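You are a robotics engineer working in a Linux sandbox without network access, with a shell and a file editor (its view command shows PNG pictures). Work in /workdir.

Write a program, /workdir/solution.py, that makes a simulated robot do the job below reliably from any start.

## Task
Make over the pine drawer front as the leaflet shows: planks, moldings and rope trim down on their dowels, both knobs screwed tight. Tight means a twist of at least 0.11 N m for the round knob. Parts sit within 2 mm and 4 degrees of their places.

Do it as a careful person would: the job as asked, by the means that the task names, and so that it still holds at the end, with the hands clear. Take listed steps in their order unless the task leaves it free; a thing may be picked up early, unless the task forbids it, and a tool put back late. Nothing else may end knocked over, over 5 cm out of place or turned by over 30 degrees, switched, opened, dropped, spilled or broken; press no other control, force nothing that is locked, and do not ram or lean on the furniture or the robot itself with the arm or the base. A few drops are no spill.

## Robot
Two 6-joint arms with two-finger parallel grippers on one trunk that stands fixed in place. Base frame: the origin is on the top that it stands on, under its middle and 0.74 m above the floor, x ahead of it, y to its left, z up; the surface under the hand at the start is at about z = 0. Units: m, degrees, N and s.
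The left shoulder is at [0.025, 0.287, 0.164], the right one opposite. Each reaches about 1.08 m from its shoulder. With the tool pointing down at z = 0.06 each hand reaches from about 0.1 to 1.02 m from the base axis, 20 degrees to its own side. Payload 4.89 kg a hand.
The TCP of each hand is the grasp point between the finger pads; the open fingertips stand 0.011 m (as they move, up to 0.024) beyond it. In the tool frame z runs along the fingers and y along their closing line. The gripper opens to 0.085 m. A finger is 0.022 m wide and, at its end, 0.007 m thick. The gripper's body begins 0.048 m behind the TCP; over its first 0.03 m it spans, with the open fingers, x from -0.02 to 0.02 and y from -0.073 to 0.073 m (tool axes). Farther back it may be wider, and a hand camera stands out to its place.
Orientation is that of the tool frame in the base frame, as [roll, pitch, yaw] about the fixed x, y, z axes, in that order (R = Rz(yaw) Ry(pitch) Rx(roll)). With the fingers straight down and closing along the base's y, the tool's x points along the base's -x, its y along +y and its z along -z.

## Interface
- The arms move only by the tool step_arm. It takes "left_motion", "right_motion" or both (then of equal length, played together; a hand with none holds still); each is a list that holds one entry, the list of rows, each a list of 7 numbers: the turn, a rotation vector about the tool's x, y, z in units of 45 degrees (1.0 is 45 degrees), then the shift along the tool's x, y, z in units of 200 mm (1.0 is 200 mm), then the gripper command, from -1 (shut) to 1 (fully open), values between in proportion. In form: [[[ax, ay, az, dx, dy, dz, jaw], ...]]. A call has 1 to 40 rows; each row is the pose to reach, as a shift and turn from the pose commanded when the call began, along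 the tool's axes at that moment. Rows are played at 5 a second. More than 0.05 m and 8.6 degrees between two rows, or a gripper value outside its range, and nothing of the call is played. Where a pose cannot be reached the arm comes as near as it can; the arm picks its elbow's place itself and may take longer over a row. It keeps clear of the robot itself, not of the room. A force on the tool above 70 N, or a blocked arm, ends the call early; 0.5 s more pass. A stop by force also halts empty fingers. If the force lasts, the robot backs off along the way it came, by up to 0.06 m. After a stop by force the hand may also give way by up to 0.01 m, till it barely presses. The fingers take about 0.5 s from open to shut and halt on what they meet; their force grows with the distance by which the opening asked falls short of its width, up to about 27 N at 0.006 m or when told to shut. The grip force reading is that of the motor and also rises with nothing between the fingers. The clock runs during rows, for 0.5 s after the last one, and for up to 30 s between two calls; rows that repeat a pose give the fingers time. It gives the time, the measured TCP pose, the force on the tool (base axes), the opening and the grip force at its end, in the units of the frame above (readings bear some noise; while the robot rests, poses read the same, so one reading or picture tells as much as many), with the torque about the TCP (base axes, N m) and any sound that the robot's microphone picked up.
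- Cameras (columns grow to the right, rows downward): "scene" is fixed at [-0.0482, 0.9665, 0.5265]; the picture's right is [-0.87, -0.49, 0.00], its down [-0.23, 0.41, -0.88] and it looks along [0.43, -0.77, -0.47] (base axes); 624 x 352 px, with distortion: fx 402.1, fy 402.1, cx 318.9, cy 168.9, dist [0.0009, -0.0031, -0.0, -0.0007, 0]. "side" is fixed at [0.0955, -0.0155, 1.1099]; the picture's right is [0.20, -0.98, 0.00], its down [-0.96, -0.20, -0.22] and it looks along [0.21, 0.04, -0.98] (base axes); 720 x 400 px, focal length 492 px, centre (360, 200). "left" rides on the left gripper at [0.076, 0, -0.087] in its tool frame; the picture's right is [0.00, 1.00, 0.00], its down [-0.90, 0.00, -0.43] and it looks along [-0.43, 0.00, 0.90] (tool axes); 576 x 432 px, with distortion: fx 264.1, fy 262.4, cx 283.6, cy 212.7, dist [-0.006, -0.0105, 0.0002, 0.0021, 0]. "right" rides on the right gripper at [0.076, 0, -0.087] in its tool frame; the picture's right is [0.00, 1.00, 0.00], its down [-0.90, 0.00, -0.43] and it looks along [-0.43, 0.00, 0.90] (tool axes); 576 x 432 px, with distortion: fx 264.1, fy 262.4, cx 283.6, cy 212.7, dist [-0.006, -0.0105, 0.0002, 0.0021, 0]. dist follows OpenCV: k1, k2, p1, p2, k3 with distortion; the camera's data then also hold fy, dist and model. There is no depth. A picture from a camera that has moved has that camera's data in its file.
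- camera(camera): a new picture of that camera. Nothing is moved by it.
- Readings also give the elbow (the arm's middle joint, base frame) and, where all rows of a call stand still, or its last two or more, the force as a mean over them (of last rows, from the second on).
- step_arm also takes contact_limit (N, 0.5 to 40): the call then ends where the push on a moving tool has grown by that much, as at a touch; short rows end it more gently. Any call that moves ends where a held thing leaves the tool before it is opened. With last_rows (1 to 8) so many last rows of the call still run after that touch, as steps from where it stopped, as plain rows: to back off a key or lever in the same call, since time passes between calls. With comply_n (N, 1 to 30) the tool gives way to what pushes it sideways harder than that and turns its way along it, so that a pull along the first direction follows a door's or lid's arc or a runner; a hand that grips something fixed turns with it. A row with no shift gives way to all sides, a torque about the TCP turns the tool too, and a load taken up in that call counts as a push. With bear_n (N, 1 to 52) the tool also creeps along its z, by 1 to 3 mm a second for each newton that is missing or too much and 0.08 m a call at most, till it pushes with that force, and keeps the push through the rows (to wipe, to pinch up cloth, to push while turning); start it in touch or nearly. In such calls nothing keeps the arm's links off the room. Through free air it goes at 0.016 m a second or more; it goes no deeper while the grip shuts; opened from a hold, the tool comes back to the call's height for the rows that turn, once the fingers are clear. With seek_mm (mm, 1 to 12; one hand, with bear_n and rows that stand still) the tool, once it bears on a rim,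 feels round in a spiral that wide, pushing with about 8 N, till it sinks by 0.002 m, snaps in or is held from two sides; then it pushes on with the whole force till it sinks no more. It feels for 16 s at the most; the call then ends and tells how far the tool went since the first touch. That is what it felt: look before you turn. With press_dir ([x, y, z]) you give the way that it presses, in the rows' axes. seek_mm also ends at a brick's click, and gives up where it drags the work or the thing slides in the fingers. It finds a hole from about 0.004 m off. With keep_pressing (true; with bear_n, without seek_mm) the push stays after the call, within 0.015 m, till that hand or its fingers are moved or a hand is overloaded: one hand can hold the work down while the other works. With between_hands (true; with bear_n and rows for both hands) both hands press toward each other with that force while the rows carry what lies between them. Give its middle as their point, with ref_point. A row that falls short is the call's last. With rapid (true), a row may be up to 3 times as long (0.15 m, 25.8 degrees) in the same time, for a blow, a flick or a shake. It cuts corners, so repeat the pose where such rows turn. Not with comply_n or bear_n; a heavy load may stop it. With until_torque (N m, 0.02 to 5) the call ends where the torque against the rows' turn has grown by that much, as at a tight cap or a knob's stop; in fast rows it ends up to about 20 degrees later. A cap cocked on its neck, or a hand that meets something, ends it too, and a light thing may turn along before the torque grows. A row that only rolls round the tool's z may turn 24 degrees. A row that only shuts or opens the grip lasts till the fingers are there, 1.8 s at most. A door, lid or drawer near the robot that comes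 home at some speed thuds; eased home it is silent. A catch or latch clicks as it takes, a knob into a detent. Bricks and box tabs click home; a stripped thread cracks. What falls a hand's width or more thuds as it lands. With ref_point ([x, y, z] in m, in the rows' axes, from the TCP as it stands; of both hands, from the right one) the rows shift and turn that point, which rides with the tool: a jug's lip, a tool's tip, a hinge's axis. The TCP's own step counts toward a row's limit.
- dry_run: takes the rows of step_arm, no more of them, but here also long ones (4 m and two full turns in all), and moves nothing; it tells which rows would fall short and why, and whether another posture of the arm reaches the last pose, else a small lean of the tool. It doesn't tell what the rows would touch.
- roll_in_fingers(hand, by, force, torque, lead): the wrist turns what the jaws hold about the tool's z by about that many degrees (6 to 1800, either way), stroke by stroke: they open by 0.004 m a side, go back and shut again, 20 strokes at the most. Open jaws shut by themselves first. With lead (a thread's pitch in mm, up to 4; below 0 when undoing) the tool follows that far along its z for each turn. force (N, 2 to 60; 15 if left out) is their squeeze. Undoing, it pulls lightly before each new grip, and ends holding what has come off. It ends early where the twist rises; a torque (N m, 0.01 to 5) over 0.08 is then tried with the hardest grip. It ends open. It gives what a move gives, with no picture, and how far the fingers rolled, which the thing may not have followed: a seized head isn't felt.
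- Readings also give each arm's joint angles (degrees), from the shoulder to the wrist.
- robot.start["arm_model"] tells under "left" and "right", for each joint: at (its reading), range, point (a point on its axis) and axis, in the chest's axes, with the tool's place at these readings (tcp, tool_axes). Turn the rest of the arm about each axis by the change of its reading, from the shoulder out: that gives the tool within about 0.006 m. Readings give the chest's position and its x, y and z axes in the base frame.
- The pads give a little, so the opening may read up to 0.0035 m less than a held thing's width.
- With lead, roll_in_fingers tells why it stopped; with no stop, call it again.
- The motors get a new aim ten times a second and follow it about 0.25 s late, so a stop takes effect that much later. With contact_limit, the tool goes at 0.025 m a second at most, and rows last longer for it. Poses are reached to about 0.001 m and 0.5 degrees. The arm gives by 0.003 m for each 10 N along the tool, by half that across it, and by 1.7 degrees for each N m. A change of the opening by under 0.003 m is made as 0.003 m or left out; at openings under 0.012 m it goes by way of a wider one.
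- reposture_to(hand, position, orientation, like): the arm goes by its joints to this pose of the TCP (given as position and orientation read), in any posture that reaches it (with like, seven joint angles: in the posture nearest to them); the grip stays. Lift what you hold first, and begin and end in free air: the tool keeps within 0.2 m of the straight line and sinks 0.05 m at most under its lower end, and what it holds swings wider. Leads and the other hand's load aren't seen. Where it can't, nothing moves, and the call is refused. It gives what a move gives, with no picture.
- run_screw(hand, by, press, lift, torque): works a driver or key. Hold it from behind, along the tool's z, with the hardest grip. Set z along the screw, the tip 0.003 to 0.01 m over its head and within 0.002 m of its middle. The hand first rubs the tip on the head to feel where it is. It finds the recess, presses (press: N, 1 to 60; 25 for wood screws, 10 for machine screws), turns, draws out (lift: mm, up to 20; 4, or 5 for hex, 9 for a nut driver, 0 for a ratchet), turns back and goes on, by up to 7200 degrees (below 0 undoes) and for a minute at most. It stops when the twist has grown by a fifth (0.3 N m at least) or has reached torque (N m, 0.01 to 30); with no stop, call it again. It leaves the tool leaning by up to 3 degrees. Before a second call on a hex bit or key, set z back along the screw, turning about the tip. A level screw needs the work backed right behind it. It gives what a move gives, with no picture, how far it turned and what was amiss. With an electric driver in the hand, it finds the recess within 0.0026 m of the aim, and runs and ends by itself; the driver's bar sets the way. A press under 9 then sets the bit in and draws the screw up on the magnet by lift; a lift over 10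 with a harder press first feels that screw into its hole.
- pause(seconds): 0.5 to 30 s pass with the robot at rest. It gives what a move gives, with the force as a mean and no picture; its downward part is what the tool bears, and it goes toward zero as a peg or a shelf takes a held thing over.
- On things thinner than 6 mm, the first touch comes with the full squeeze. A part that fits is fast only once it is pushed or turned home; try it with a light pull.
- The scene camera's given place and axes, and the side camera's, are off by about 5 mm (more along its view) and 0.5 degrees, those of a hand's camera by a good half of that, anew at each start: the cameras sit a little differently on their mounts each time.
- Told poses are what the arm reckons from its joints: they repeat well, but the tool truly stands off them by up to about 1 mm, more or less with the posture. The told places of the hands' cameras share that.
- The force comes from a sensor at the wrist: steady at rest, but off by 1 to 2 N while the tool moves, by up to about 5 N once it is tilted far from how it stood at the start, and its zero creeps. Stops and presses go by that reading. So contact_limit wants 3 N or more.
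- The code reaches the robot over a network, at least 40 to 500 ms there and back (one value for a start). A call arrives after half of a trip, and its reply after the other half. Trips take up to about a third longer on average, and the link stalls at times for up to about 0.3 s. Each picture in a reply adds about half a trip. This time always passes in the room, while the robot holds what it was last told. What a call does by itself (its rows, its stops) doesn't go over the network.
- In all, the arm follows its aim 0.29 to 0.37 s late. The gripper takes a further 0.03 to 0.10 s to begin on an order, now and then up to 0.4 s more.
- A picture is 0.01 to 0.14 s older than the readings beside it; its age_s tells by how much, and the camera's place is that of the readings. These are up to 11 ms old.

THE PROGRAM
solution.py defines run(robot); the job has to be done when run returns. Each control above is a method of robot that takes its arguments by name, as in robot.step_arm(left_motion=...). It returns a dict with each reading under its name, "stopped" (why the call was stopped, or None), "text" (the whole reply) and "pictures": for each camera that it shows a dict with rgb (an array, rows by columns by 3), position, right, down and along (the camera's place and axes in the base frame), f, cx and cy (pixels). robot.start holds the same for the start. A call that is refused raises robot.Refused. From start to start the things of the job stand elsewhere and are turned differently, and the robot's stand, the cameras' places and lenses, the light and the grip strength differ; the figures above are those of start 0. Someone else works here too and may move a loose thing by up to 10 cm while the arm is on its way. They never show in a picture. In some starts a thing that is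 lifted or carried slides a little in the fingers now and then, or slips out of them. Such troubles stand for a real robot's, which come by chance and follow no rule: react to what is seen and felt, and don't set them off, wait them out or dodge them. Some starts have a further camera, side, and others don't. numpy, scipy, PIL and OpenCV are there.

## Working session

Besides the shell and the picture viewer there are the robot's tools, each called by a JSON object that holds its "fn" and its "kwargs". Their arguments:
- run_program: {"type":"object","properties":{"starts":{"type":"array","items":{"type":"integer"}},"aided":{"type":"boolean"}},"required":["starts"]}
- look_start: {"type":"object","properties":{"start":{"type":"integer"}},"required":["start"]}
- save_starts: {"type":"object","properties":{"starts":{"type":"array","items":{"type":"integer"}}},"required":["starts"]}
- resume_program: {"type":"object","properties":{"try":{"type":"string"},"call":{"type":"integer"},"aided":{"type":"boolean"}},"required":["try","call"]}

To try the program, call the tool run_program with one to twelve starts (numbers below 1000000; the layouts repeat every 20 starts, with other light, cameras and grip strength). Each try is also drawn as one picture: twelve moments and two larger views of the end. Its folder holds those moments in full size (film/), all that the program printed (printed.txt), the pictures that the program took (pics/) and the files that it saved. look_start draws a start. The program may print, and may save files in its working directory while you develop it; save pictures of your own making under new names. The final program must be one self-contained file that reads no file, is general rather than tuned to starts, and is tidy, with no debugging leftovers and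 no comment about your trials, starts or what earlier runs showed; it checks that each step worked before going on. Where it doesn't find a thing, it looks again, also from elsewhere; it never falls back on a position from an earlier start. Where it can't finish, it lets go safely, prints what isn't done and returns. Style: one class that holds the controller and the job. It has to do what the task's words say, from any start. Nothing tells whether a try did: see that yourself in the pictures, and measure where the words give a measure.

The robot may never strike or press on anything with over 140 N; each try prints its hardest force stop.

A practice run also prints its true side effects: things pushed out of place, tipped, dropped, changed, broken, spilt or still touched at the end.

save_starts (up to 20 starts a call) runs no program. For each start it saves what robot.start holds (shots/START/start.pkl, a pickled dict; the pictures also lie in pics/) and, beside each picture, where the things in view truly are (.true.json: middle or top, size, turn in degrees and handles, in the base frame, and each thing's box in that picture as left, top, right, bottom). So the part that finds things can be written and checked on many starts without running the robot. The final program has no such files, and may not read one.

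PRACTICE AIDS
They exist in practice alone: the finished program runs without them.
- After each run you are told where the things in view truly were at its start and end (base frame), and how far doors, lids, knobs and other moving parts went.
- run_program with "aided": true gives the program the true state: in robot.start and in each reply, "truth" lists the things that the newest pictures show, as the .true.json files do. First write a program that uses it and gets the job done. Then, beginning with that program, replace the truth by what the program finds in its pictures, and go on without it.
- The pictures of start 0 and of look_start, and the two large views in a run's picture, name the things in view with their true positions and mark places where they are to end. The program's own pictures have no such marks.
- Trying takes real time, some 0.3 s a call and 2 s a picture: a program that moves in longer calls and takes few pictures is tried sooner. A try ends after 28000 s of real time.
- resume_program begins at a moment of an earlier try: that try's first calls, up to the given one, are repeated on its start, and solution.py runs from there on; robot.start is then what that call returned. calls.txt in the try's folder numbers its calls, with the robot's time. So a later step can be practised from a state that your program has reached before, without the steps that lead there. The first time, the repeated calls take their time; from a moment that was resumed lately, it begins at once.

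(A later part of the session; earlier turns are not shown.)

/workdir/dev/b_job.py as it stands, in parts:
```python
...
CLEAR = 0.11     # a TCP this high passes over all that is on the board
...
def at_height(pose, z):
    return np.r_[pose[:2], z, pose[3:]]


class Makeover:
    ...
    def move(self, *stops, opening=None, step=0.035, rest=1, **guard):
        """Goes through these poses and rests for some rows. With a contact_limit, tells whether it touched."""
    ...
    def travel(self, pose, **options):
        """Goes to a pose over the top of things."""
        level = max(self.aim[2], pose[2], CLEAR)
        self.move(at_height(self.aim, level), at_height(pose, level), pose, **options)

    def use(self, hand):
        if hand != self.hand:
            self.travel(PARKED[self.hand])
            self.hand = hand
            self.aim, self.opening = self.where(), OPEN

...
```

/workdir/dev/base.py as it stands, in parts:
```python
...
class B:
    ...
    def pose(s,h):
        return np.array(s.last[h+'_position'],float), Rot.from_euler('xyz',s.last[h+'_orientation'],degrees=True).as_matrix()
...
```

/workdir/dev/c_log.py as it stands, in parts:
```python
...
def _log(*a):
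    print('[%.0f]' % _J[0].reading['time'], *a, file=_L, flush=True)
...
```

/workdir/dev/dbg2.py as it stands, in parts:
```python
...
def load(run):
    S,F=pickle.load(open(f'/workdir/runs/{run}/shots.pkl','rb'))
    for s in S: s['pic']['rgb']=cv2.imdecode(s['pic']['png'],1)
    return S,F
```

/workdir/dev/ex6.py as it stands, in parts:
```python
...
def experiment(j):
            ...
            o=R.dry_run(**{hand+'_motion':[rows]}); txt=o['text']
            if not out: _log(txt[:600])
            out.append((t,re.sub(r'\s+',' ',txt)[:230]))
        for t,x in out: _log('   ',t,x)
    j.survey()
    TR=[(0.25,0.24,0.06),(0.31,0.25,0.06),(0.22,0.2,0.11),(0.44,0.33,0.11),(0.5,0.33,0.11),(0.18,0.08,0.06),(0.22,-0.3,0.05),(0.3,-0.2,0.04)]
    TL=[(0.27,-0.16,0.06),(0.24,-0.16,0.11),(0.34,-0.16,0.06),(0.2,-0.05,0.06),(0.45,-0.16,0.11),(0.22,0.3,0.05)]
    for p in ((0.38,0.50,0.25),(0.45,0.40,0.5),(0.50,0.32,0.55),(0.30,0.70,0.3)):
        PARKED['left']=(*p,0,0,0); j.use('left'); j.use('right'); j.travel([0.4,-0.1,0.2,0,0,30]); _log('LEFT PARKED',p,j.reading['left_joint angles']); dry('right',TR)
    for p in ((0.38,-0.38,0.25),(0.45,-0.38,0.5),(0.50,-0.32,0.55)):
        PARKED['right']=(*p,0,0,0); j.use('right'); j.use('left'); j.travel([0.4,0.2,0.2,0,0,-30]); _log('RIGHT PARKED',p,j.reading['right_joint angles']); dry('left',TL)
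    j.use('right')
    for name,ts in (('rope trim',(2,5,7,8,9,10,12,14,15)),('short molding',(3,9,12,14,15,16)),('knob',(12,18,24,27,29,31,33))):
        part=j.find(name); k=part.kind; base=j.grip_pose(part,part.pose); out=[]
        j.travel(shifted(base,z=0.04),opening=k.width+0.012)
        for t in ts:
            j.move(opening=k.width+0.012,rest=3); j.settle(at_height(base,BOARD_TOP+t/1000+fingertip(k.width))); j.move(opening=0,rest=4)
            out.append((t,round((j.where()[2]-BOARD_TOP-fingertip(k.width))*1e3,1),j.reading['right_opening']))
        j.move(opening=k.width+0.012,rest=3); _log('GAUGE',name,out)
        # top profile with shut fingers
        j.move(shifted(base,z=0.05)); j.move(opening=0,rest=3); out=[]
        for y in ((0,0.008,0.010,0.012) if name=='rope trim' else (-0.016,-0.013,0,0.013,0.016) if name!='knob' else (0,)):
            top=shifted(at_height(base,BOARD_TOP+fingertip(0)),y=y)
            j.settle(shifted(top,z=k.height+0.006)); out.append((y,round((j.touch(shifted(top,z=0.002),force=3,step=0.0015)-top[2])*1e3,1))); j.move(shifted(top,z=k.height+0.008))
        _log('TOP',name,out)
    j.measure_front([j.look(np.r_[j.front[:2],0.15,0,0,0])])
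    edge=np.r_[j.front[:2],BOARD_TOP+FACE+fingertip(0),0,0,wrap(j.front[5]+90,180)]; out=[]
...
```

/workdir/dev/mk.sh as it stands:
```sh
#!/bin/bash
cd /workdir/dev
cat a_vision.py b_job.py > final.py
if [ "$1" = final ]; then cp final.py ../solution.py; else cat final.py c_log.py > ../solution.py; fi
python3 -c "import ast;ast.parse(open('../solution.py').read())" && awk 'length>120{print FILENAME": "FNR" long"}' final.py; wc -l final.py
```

{"fn": "run_program", "kwargs": {"starts": [1], "aided": true}}

```text
start 1: the program crashed; ended at 242 s after 161 calls; force stops 1, the hardest at 70 N; side effects: front rope is still touched; picture: runs/009_start1/film.png
truly, at the start (base frame, m): pine drawer front middle [0.297, 0.081, 0.028], turned -93.0 degrees; long molding middle [0.427, 0.074, 0.018], turned -93.0 degrees; long molding middle [0.481, 0.071, 0.018], turned 87.0 degrees; short molding middle [0.28, -0.138, 0.018], turned 177.0 degrees; short molding middle [0.277, -0.194, 0.018], turned -3.0 degrees; drilled plank middle [0.365, 0.373, 0.015], turned -3.0 degrees; dark plank middle [0.361, 0.306, 0.015], turned -3.0 degrees; dark plank middle [0.368, 0.44, 0.015], turned -3.0 degrees; rope trim middle [0.344, -0.267, 0.017], turned -3.0 degrees; round knob middle [0.415, -0.146, 0.026], turned -93.0 degrees; round knob middle [0.412, -0.208, 0.026], turned -93.0 degrees; drawer front leaflet middle [0.673, 0.071, 0.133], turned -90.0 degrees; drawer front work board middle [0.361, 0.077, 0.005], turned -93.0 degrees
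truly, at the end (base frame, m): pine drawer front middle [0.297, 0.081, 0.028], turned -93.0 degrees; long molding middle [0.427, 0.074, 0.017], turned -93.0 degrees; long molding middle [0.481, 0.071, 0.017], turned 87.0 degrees; short molding middle [0.28, -0.138, 0.017], turned 177.0 degrees; short molding middle [0.277, -0.194, 0.017], turned -3.0 degrees; drilled plank middle [0.365, 0.373, 0.015], turned -3.0 degrees; dark plank middle [0.361, 0.306, 0.015], turned -3.0 degrees; dark plank middle [0.368, 0.44, 0.015], turned -3.0 degrees; rope trim middle [0.344, -0.268, 0.017], turned -3.0 degrees; round knob middle [0.415, -0.146, 0.026], turned -93.0 degrees; round knob middle [0.412, -0.208, 0.026], turned -93.0 degrees; drawer front work board middle [0.361, 0.077, 0.004], turned -93.0 degrees
Traceback (most recent call last):
  File "solution.py", line 1051, in run
    try: j.run()
         ~~~~~^^
  File "solution.py", line 1079, in experiment
    j.move(opening=k.width+0.012,rest=3); j.settle(at_height(base,BOARD_TOP+t/1000+fingertip(k.width))); j.move(opening=0,rest=4)
                                                                                                         ~~~~~~^^^^^^^^^^^^^^^^^^
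  File "solution.py", line 606, in move
    raise RuntimeError(self.reading['stopped'])
RuntimeError: stopped in row 1 (right hand): the force on the tool passed its limit at 70 N (the readings are from after the stop); the commanded pose is now the measured one
```

```bash
cd /workdir; awk '/LEFT PARKED/{p=1} p' runs/009_start1/log.txt | grep -vE "touch|fit |mark|> " | cut -c1-300
```

```text
[97] LEFT PARKED (0.38, 0.5, 0.25) [-38.3, -26.4, 0.0, 124.1, 97.8, 89.8, -38.3]
[97] right hand would fall short: row 1, 2, 3, 4, 5, 6, 7, 8, 9, 10 (row 1: the arm would meet the other arm; short by 0.025 m and 2.0 degrees; no clear posture reaches the last pose from here; it does with the tool turned by [22.0, 20.0, 0.0] degrees about the base axes)
[97]     (0.25, 0.24, 0.06) right hand would fall short: row 1, 2, 3, 4, 5, 6, 7, 8, 9, 10 (row 1: the arm would meet the other arm; short by 0.025 m and 2.0 degrees; no clear posture reaches the last pose from here; it does with the tool turned by [22.0, 20
[97]     (0.31, 0.25, 0.06) right hand would fall short: row 4, 5, 6, 7, 10 (row 4: the arm would meet the other arm; short by 0.0 m and 47.0 degrees; another posture of the arm reaches the last pose)
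[97]     (0.22, 0.2, 0.11) right hand would fall short: row 1, 2, 3, 4, 5, 6, 7, 8, 9, 10 (row 1: the arm would meet the other arm; short by 0.022 m and 2.0 degrees; no clear posture reaches the last pose from here; it does with the tool turned by [22.0, 21
[97]     (0.44, 0.33, 0.11) right hand would fall short: row 10 (row 10: joint 6 at its end (1 is at the shoulder); short by 0.001 m and 25.0 degrees; another posture of the arm reaches the last pose)
[97]     (0.5, 0.33, 0.11) right hand would fall short: row 10 (row 10: joint 6 at its end (1 is at the shoulder); short by 0.001 m and 25.0 degrees; another posture of the arm reaches the last pose)
[97]     (0.18, 0.08, 0.06) right hand would fall short: row 10 (row 10: joint 6 at its end (1 is at the shoulder); short by 0.001 m and 25.0 degrees; another posture of the arm reaches the last pose)
[97]     (0.22, -0.3, 0.05) right hand would fall short: row 2, 3, 4, 5, 6, 7, 8, 9, 10 (row 2: the arm would meet the robot's body; short by 0.091 m and 0.0 degrees; no clear posture reaches the last pose from here; it does with the tool turned by [-6.0, -1
[97]     (0.3, -0.2, 0.04) every row is in reach
[108] LEFT PARKED (0.45, 0.4, 0.5) [-17.0, -12.1, 0.0, 77.8, 65.7, 90.1, -17.0]
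[108] right hand would fall short: row 2, 3, 4, 5, 6, 7, 10 (row 2: the arm would meet the other arm; short by 0.071 m and 0.0 degrees; another posture of the arm reaches the last pose)
[108]     (0.25, 0.24, 0.06) right hand would fall short: row 2, 3, 4, 5, 6, 7, 10 (row 2: the arm would meet the other arm; short by 0.071 m and 0.0 degrees; another posture of the arm reaches the last pose)
[108]     (0.31, 0.25, 0.06) right hand would fall short: row 10 (row 10: joint 6 at its end (1 is at the shoulder); short by 0.001 m and 25.0 degrees; another posture of the arm reaches the last pose)
[108]     (0.22, 0.2, 0.11) right hand would fall short: row 2, 3, 4, 5, 6, 7, 8, 9, 10 (row 2: the arm would meet the other arm; short by 0.083 m and 0.0 degrees; no clear posture reaches the last pose from here; it does with the tool turned by [11.0, 10.0,
[108]     (0.44, 0.33, 0.11) right hand would fall short: row 1, 10 (row 1: the arm would meet the other arm; short by 0.02 m and 1.0 degrees; another posture of the arm reaches the last pose)
[108]     (0.5, 0.33, 0.11) right hand would fall short: row 10 (row 10: joint 6 at its end (1 is at the shoulder); short by 0.001 m and 25.0 degrees; another posture of the arm reaches the last pose)
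[108]     (0.18, 0.08, 0.06) right hand would fall short: row 10 (row 10: joint 6 at its end (1 is at the shoulder); short by 0.001 m and 25.0 degrees; another posture of the arm reaches the last pose)
[108]     (0.22, -0.3, 0.05) right hand would fall short: row 2, 3, 4, 5, 6, 7, 8, 9, 10 (row 2: the arm would meet the robot's body; short by 0.091 m and 0.0 degrees; no clear posture reaches the last pose from here; it does with the tool turned by [-6.0, -1
[108]     (0.3, -0.2, 0.04) every row is in reach
[117] LEFT PARKED (0.5, 0.32, 0.55) [-4.4, -0.5, 0.0, 59.3, 58.8, 90.1, -4.3]
[117] right hand would fall short: row 10 (row 10: joint 6 at its end (1 is at the shoulder); short by 0.001 m and 25.0 degrees; another posture of the arm reaches the last pose)
[117]     (0.25, 0.24, 0.06) right hand would fall short: row 10 (row 10: joint 6 at its end (1 is at the shoulder); short by 0.001 m and 25.0 degrees; another posture of the arm reaches the last pose)
[117]     (0.31, 0.25, 0.06) right hand would fall short: row 10 (row 10: joint 6 at its end (1 is at the shoulder); short by 0.001 m and 25.0 degrees; another posture of the arm reaches the last pose)
[117]     (0.22, 0.2, 0.11) right hand would fall short: row 4, 5, 6, 7, 10 (row 4: the arm would meet the other arm; short by 0.0 m and 42.0 degrees; another posture of the arm reaches the last pose)
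[117]     (0.44, 0.33, 0.11) right hand would fall short: row 10 (row 10: joint 6 at its end (1 is at the shoulder); short by 0.001 m and 25.0 degrees; another posture of the arm reaches the last pose)
[117]     (0.5, 0.33, 0.11) right hand would fall short: row 10 (row 10: joint 6 at its end (1 is at the shoulder); short by 0.001 m and 25.0 degrees; another posture of the arm reaches the last pose)
[117]     (0.18, 0.08, 0.06) right hand would fall short: row 10 (row 10: joint 6 at its end (1 is at the shoulder); short by 0.001 m and 24.0 degrees; another posture of the arm reaches the last pose)
[117]     (0.22, -0.3, 0.05) right hand would fall short: row 2, 3, 4, 5, 6, 7, 8, 9, 10 (row 2: the arm would meet the robot's body; short by 0.091 m and 0.0 degrees; no clear posture reaches the last pose from here; it does with the tool turned by [-6.0, -1
[117]     (0.3, -0.2, 0.04) every row is in reach
[130] LEFT PARKED (0.3, 0.7, 0.3) [-71.0, -20.7, 0.0, 113.6, 92.9, 90.0, -70.9]
[130] right hand would fall short: row 1, 2, 3, 4, 5, 6, 7, 8, 9, 10 (row 1: the arm would meet the other arm; short by 0.052 m and 5.0 degrees; no clear posture reaches the last pose from here; it does with the tool turned by [11.0, 10.0, 0.0] degrees about the base axes)
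[130]     (0.25, 0.24, 0.06) right hand would fall short: row 1, 2, 3, 4, 5, 6, 7, 8, 9, 10 (row 1: the arm would meet the other arm; short by 0.052 m and 5.0 degrees; no clear posture reaches the last pose from here; it does with the tool turned by [11.0, 10
[130]     (0.31, 0.25, 0.06) right hand would fall short: row 4, 5, 6, 10 (row 4: the arm would meet the other arm; short by 0.0 m and 33.0 degrees; another posture of the arm reaches the last pose)
[130]     (0.22, 0.2, 0.11) right hand would fall short: row 1, 2, 5, 6, 10 (row 1: the arm would meet the other arm; short by 0.05 m and 5.0 degrees; another posture of the arm reaches the last pose)
[130]     (0.44, 0.33, 0.11) right hand would fall short: row 10 (row 10: joint 6 at its end (1 is at the shoulder); short by 0.001 m and 25.0 degrees; another posture of the arm reaches the last pose)
[130]     (0.5, 0.33, 0.11) right hand would fall short: row 10 (row 10: joint 6 at its end (1 is at the shoulder); short by 0.001 m and 25.0 degrees; another posture of the arm reaches the last pose)
[130]     (0.18, 0.08, 0.06) right hand would fall short: row 10 (row 10: joint 6 at its end (1 is at the shoulder); short by 0.001 m and 25.0 degrees; another posture of the arm reaches the last pose)
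[130]     (0.22, -0.3, 0.05) right hand would fall short: row 2, 3, 4, 5, 6, 7, 8, 9, 10 (row 2: the arm would meet the robot's body; short by 0.09 m and 0.0 degrees; no clear posture reaches the last pose from here; it does with the tool turned by [-6.0, -14
[130]     (0.3, -0.2, 0.04) every row is in reach
[139] RIGHT PARKED (0.38, -0.38, 0.25) [-17.6, -27.3, 0.0, 124.5, 97.1, 89.9, -17.6]
[139] left hand would fall short: row 5, 6 (row 5: joint 6 at its end (1 is at the shoulder); short by 0.001 m and 25.0 degrees; another posture of the arm reaches the last pose)
[139]     (0.27, -0.16, 0.06) left hand would fall short: row 5, 6 (row 5: joint 6 at its end (1 is at the shoulder); short by 0.001 m and 25.0 degrees; another posture of the arm reaches the last pose)
[139]     (0.24, -0.16, 0.11) left hand would fall short: row 5, 6 (row 5: joint 6 at its end (1 is at the shoulder); short by 0.001 m and 24.0 degrees; another posture of the arm reaches the last pose)
[139]     (0.34, -0.16, 0.06) left hand would fall short: row 5, 6 (row 5: joint 6 at its end (1 is at the shoulder); short by 0.001 m and 25.0 degrees; another posture of the arm reaches the last pose)
[139]     (0.2, -0.05, 0.06) left hand would fall short: row 5, 6 (row 5: joint 6 at its end (1 is at the shoulder); short by 0.001 m and 24.0 degrees; another posture of the arm reaches the last pose)
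[139]     (0.45, -0.16, 0.11) every row is in reach
[139]     (0.22, 0.3, 0.05) left hand would fall short: row 2, 3, 4, 5, 6, 7, 8, 9, 10 (row 2: the arm would meet the robot's body; short by 0.088 m and 0.0 degrees; no clear posture reaches the last pose from here; it does with the tool turned by [14.0, -4.
[152] RIGHT PARKED (0.45, -0.38, 0.5) [-13.8, -11.9, 0.0, 77.4, 65.5, 90.2, -13.8]
[152] left hand would fall short: row 5, 6 (row 5: joint 6 at its end (1 is at the shoulder); short by 0.001 m and 25.0 degrees; another posture of the arm reaches the last pose)
[152]     (0.27, -0.16, 0.06) left hand would fall short: row 5, 6 (row 5: joint 6 at its end (1 is at the shoulder); short by 0.001 m and 25.0 degrees; another posture of the arm reaches the last pose)
[152]     (0.24, -0.16, 0.11) left hand would fall short: row 5, 6 (row 5: joint 6 at its end (1 is at the shoulder); short by 0.001 m and 25.0 degrees; another posture of the arm reaches the last pose)
[152]     (0.34, -0.16, 0.06) left hand would fall short: row 5, 6 (row 5: joint 6 at its end (1 is at the shoulder); short by 0.001 m and 25.0 degrees; another posture of the arm reaches the last pose)
[152]     (0.2, -0.05, 0.06) left hand would fall short: row 5, 6 (row 5: joint 6 at its end (1 is at the shoulder); short by 0.001 m and 25.0 degrees; another posture of the arm reaches the last pose)
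[152]     (0.45, -0.16, 0.11) every row is in reach
[152]     (0.22, 0.3, 0.05) left hand would fall short: row 2, 3, 4, 5, 6, 7, 8, 9, 10 (row 2: the arm would meet the robot's body; short by 0.089 m and 0.0 degrees; no clear posture reaches the last pose from here; it does with the tool turned by [14.0, -4.
[164] RIGHT PARKED (0.5, -0.32, 0.55) [-4.4, -0.5, 0.0, 59.3, 58.8, 90.2, -4.4]
[164] left hand would fall short: row 5, 6 (row 5: joint 6 at its end (1 is at the shoulder); short by 0.001 m and 25.0 degrees; another posture of the arm reaches the last pose)
[164]     (0.27, -0.16, 0.06) left hand would fall short: row 5, 6 (row 5: joint 6 at its end (1 is at the shoulder); short by 0.001 m and 25.0 degrees; another posture of the arm reaches the last pose)
[164]     (0.24, -0.16, 0.11) left hand would fall short: row 5, 6 (row 5: joint 6 at its end (1 is at the shoulder); short by 0.001 m and 25.0 degrees; another posture of the arm reaches the last pose)
[164]     (0.34, -0.16, 0.06) left hand would fall short: row 5, 6 (row 5: joint 6 at its end (1 is at the shoulder); short by 0.001 m and 25.0 degrees; another posture of the arm reaches the last pose)
[164]     (0.2, -0.05, 0.06) left hand would fall short: row 5, 6 (row 5: joint 6 at its end (1 is at the shoulder); short by 0.001 m and 25.0 degrees; another posture of the arm reaches the last pose)
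[164]     (0.45, -0.16, 0.11) every row is in reach
[164]     (0.22, 0.3, 0.05) left hand would fall short: row 2, 3, 4, 5, 6, 7, 8, 9, 10 (row 2: the arm would meet the robot's body; short by 0.089 m and 0.0 degrees; no clear posture reaches the last pose from here; it does with the tool turned by [14.0, -4.
[178]   inspected ('rope trim', [344.48, -267.25, 9.0, 0.0, 0.0, 176.81], True)
```

```bash
cd /workdir; python3 - <<'E'
import pickle
s=pickle.load(open('shots/1/start.pkl','rb'))
for h in('left','right'):
    m=s['arm_model'][h]
    print(h,{k:v for k,v in m.items() if k!='joints'} if isinstance(m,dict) else m)
    for j in m.get('joints',[]): print('  ',j)
E
tail -5 runs/009_start1/log.txt | cut -c1-200; tail -12 runs/009_start1/calls.txt; ls runs/009_start1/film
```

```text
left {'at': [13.8, 4.13, 0.0, 86.85, 90.99, 89.98, 13.76], 'range': [[-170.0, 170.0], [-95.0, 112.0], [0.0, 0.0], [2.0, 164.0], [-66.0, 273.0], [-170.0, 170.0], [-175.0, 175.0]], 'point': [[0.06, 0.42, 0.0], [0.0271, 0.286, 0.0], [0.0271, 0.286, 0.0], [0.088, 0.4059, 0.4239], [0.4687, 0.3124, 0.4172], [0.4384, 0.1891, 0.4172], [0.5355, 0.1652, 0.3172]], 'axis': [[0.0, 0.0, -1.0], [0.2386, 0.9711, 0.0], [0.0, 0.0, 0.0], [0.2386, 0.9711, 0.0], [-0.2386, -0.9711, 0.0], [0.9711, -0.2386, 0.0001], [0.0, 0.0003, 1.0]], 'slides': [False, False, False, False, False, False, False], 'tcp': [0.5355, 0.1651, 0.1752], 'tool_axes': [[-1.0, 0.0007, 0.0], [0.0007, 1.0, -0.0003], [0.0, -0.0003, -1.0]]}
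right {'at': [8.84, -0.83, 0.0, 90.77, 90.05, 90.01, 8.85], 'range': [[-170.0, 170.0], [-95.0, 112.0], [0.0, 0.0], [2.0, 164.0], [-66.0, 273.0], [-170.0, 170.0], [-175.0, 175.0]], 'point': [[0.06, -0.42, 0.0], [0.0388, -0.2836, 0.0], [0.0388, -0.2836, 0.0], [0.0529, -0.414, 0.425], [0.4402, -0.3538, 0.4254], [0.4207, -0.2283, 0.4254], [0.5197, -0.2129, 0.3255]], 'axis': [[0.0, 0.0, 1.0], [-0.1537, 0.9881, 0.0], [0.0, 0.0, 0.0], [-0.1537, 0.9881, 0.0], [0.1537, -0.9881, 0.0], [-0.9881, -0.1537, -0.0018], [0.0018, 0.0, -1.0]], 'slides': [False, False, False, False, False, False, False], 'tcp': [0.5199, -0.2129, 0.1835], 'tool_axes': [[-1.0, 0.0002, -0.0018], [0.0002, 1.0, 0.0], [0.0018, 0.0, -1.0]]}
[164]     (0.22, 0.3, 0.05) left hand would fall short: row 2, 3, 4, 5, 6, 7, 8, 9, 10 (row 2: the arm would meet the robot's body; short by 0.089 m and 0.0 degrees; no clear posture reaches the last 
[169] > find rope trim
[178]   mark rope trim 2.20
[178]   fit [19, 20] chg [1.56, -0.67, 0.0, 0.0, 0.0, -0.11] doubt [0.15, 0.07, 0.0] share 0.81 ends 0.68 pins 0
[178]   inspected ('rope trim', [344.48, -267.25, 9.0, 0.0, 0.0, 176.81], True)
150 226.2 s step_arm
151 227.6 s step_arm
152 229.0 s step_arm
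153 230.5 s step_arm
154 232.3 s step_arm
155 233.9 s step_arm
156 235.1 s step_arm
157 236.6 s step_arm
158 238.0 s step_arm
159 239.4 s step_arm
160 240.8 s step_arm
161 241.8 s step_arm
00_0s.png
01_17s.png
02_34s.png
03_46s.png
04_64s.png
05_83s.png
06_108s.png
07_130s.png
08_157s.png
09_180s.png
10_213s.png
11_242s.png
```

```bash
cd /workdir/dev; sed -i "s/^PARKED = .*/PARKED = {'left': (0.50, 0.30, 0.56, 0, 0, 0), 'right': (0.50, -0.32, 0.55, 0, 0, 0)}/" b_job.py; ./mk.sh; python3 - <<'E'
s=open('ex6.py').read()
a=s.index("    TR=["); b=s.index("    j.use('right')\n    for name")
s=s[:a]+s[b:]
s=s.replace("(2,5,7,8,9,10,12,14,15)","(3,5,6,7,8,9,10,12,13)").replace("(3,9,12,14,15,16)","(3,9,11,12,13,14)").replace("(12,18,24,27,29,31,33)","(12,18,22,25,27,29,31)")
s=s.replace("j.reading['right_opening']))\n","j.reading['right_opening'],j.reading['right_wrist_force'][2])); _log(name,out[-1])\n")
open('ex6.py','w').write(s)
E
cat final.py c_log.py ex6.py > ../solution.py
```

```text
final.py: 817 long
981 final.py
```

{"fn": "run_program", "kwargs": {"starts": [1], "aided": true}}

```text
start 1: the program crashed; ended at 63 s after 31 calls; force stops 0; side effects: none; picture: runs/010_start1/film.png
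truly, at the start (base frame, m): pine drawer front middle [0.297, 0.081, 0.028], turned -93.0 degrees; long molding middle [0.427, 0.074, 0.018], turned -93.0 degrees; long molding middle [0.481, 0.071, 0.018], turned 87.0 degrees; short molding middle [0.28, -0.138, 0.018], turned 177.0 degrees; short molding middle [0.277, -0.194, 0.018], turned -3.0 degrees; drilled plank middle [0.365, 0.373, 0.015], turned -3.0 degrees; dark plank middle [0.361, 0.306, 0.015], turned -3.0 degrees; dark plank middle [0.368, 0.44, 0.015], turned -3.0 degrees; rope trim middle [0.344, -0.267, 0.017], turned -3.0 degrees; round knob middle [0.415, -0.146, 0.026], turned -93.0 degrees; round knob middle [0.412, -0.208, 0.026], turned -93.0 degrees; drawer front leaflet middle [0.673, 0.071, 0.133], turned -90.0 degrees; drawer front work board middle [0.361, 0.077, 0.005], turned -93.0 degrees
truly, at the end (base frame, m): pine drawer front middle [0.297, 0.081, 0.028], turned -93.0 degrees; long molding middle [0.427, 0.074, 0.018], turned -93.0 degrees; long molding middle [0.481, 0.071, 0.018], turned 87.0 degrees; short molding middle [0.28, -0.138, 0.018], turned 177.0 degrees; short molding middle [0.277, -0.194, 0.018], turned -3.0 degrees; drilled plank middle [0.365, 0.373, 0.015], turned -3.0 degrees; dark plank middle [0.361, 0.306, 0.015], turned -3.0 degrees; dark plank middle [0.368, 0.44, 0.015], turned -3.0 degrees; rope trim middle [0.344, -0.267, 0.017], turned -3.0 degrees; round knob middle [0.415, -0.146, 0.026], turned -93.0 degrees; round knob middle [0.412, -0.208, 0.026], turned -93.0 degrees
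Traceback (most recent call last):
  File "solution.py", line 1051, in run
    try: j.run()
         ~~~~~^^
  File "solution.py", line 1067, in experiment
    j.survey()
    ~~~~~~~~^^
  File "solution.py", line 994, in g
    try: r = f(self, *a, **k)
             ~^^^^^^^^^^^^^^^
  File "solution.py", line 679, in survey
    self.calibrate(fronts[0])
    ~~~~~~~~~~~~~~^^^^^^^^^^^
  File "solution.py", line 994, in g
    try: r = f(self, *a, **k)
             ~^^^^^^^^^^^^^^^
  File "solution.py", line 688, in calibrate
    self.use(hand)
    ~~~~~~~~^^^^^^
  File "solution.py", line 636, in use
    self.travel(PARKED[self.hand])
    ~~~~~~~~~~~^^^^^^^^^^^^^^^^^^^
  File "solution.py", line 632, in travel
    self.move(at_height(self.aim, level), at_height(pose, level), pose, **options)
    ~~~~~~~~~^^^^^^^^^^^^^^^^^^^^^^^^^^^^^^^^^^^^^^^^^^^^^^^^^^^^^^^^^^^^^^^^^^^^^
  File "solution.py", line 609, in move
    raise RuntimeError('the hand did not get to its goal')
RuntimeError: the hand did not get to its goal
```

```bash
cd /workdir; grep -E "GAUGE|TOP|FINGER|!!" runs/010_start1/log.txt | sed 's/np.float64//g' | cut -c1-400; tail -3 runs/010_start1/log.txt | cut -c1-200
```

```text
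[63]   !! calibrate the hand did not get to its goal
[56]   mount [-2.61, -1.91, -1.69, 0.04, -0.05, -0.23] [297.6, 81.5, 9.0, 0.0, 0.0, 267.14] 0.9959839357429718
[56]   text 30 right hand out of reach, approached as far as the arm can: row 13 (row 13: joint 3 at its end (1 is at the shoulder); short by 0.016 m and 0.0 degrees)
[63]   !! calibrate the hand did not get to its goal
```

```bash
cd /workdir/dev; python3 - <<'E'
s=open('b_job.py').read()
old=s[s.index("        level = max(self.aim[2], pose[2], CLEAR)"):s.index("    def use(self")]
new="""        self.move(*[at_height(each, max(each[2], CLEAR)) for each in (self.aim, pose)], pose, **options)

"""
s=s.replace(old,new)
open('b_job.py','w').write(s)
E
./mk.sh; cat final.py c_log.py ex6.py > ../solution.py
```

```text
final.py: 816 long
980 final.py
```

{"fn": "run_program", "kwargs": {"starts": [1], "aided": true}}

```text
start 1: the program crashed; ended at 405 s after 252 calls; force stops 1, the hardest at 70 N; side effects: none; picture: runs/011_start1/film.png
truly, at the start (base frame, m): pine drawer front middle [0.297, 0.081, 0.028], turned -93.0 degrees; long molding middle [0.427, 0.074, 0.018], turned -93.0 degrees; long molding middle [0.481, 0.071, 0.018], turned 87.0 degrees; short molding middle [0.28, -0.138, 0.018], turned 177.0 degrees; short molding middle [0.277, -0.194, 0.018], turned -3.0 degrees; drilled plank middle [0.365, 0.373, 0.015], turned -3.0 degrees; dark plank middle [0.361, 0.306, 0.015], turned -3.0 degrees; dark plank middle [0.368, 0.44, 0.015], turned -3.0 degrees; rope trim middle [0.344, -0.267, 0.017], turned -3.0 degrees; round knob middle [0.415, -0.146, 0.026], turned -93.0 degrees; round knob middle [0.412, -0.208, 0.026], turned -93.0 degrees; drawer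 front leaflet middle [0.673, 0.071, 0.133], turned -90.0 degrees; drawer front work board middle [0.361, 0.077, 0.005], turned -93.0 degrees
truly, at the end (base frame, m): pine drawer front middle [0.297, 0.081, 0.028], turned -93.0 degrees; long molding middle [0.427, 0.074, 0.017], turned -93.0 degrees; long molding middle [0.481, 0.071, 0.017], turned 87.0 degrees; short molding middle [0.28, -0.138, 0.017], turned 177.0 degrees; short molding middle [0.277, -0.194, 0.017], turned -3.0 degrees; drilled plank middle [0.365, 0.373, 0.015], turned -3.0 degrees; dark plank middle [0.361, 0.306, 0.015], turned -3.0 degrees; dark plank middle [0.368, 0.44, 0.015], turned -3.0 degrees; rope trim middle [0.344, -0.267, 0.017], turned -3.0 degrees; round knob middle [0.415, -0.146, 0.026], turned -93.0 degrees; round knob middle [0.412, -0.207, 0.026], turned -95.0 degrees; drawer front work board middle [0.362, 0.077, 0.005], turned -93.0 degrees; drawer front leaflet middle [0.673, 0.071, 0.133], turned -90.0 degrees
Traceback (most recent call last):
  File "solution.py", line 1050, in run
    try: j.run()
         ~~~~~^^
  File "solution.py", line 1072, in experiment
    j.move(opening=k.width+0.012,rest=3); j.settle(at_height(base,BOARD_TOP+t/1000+fingertip(k.width))); j.move(opening=0,rest=4)
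                                                                                                         ~~~~~~^^^^^^^^^^^^^^^^^^
  File "solution.py", line 606, in move
    raise RuntimeError(self.reading['stopped'])
RuntimeError: stopped in row 1 (right hand): the force on the tool passed its limit at 70 N (the readings are from after the stop); the commanded pose is now the measured one
```

```bash
cd /workdir; grep -E "GAUGE|TOP|FINGER|!!" runs/011_start1/log.txt | sed 's/np.float64//g' | cut -c1-400; tail -3 runs/011_start1/log.txt | cut -c1-200
```

```text
[198] GAUGE rope trim [(3, (2.8), 0.0137, 0.5), (5, (5.5), 0.0137, 1.4), (6, (5.9), 0.0137, 1.7), (7, (7.3), 0.0137, 1.1), (8, (7.9), 0.0137, 0.9), (9, (8.9), 0.0137, -0.2), (10, (11.4), 0.0079, 5.2), (12, (12.0), 0.0079, 0.9), (13, (13.0), 0.0079, 0.3)]
[238] TOP rope trim [(0, (16.3)), (0.008, (16.4)), (0.01, (11.5)), (0.012, (10.4))]
[308] GAUGE short molding [(3, (3.2), 0.0216, 0.4), (9, (8.4), 0.0216, -0.2), (11, (11.5), 0.0216, 0.6), (12, (12.0), 0.0216, -0.4), (13, (12.9), 0.0216, 0.4), (14, (14.3), 0.0216, 0.0)]
[362] TOP short molding [(-0.016, (17.1)), (-0.013, (17.5)), (0, (17.4)), (0.013, (17.6)), (0.016, (16.6))]
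[380] knob (18, np.float64(17.9), 0.036, -0.1)
[390] knob (22, np.float64(21.8), 0.036, 0.3)
[395] knob (25, np.float64(24.4), 0.036, -0.2)
```

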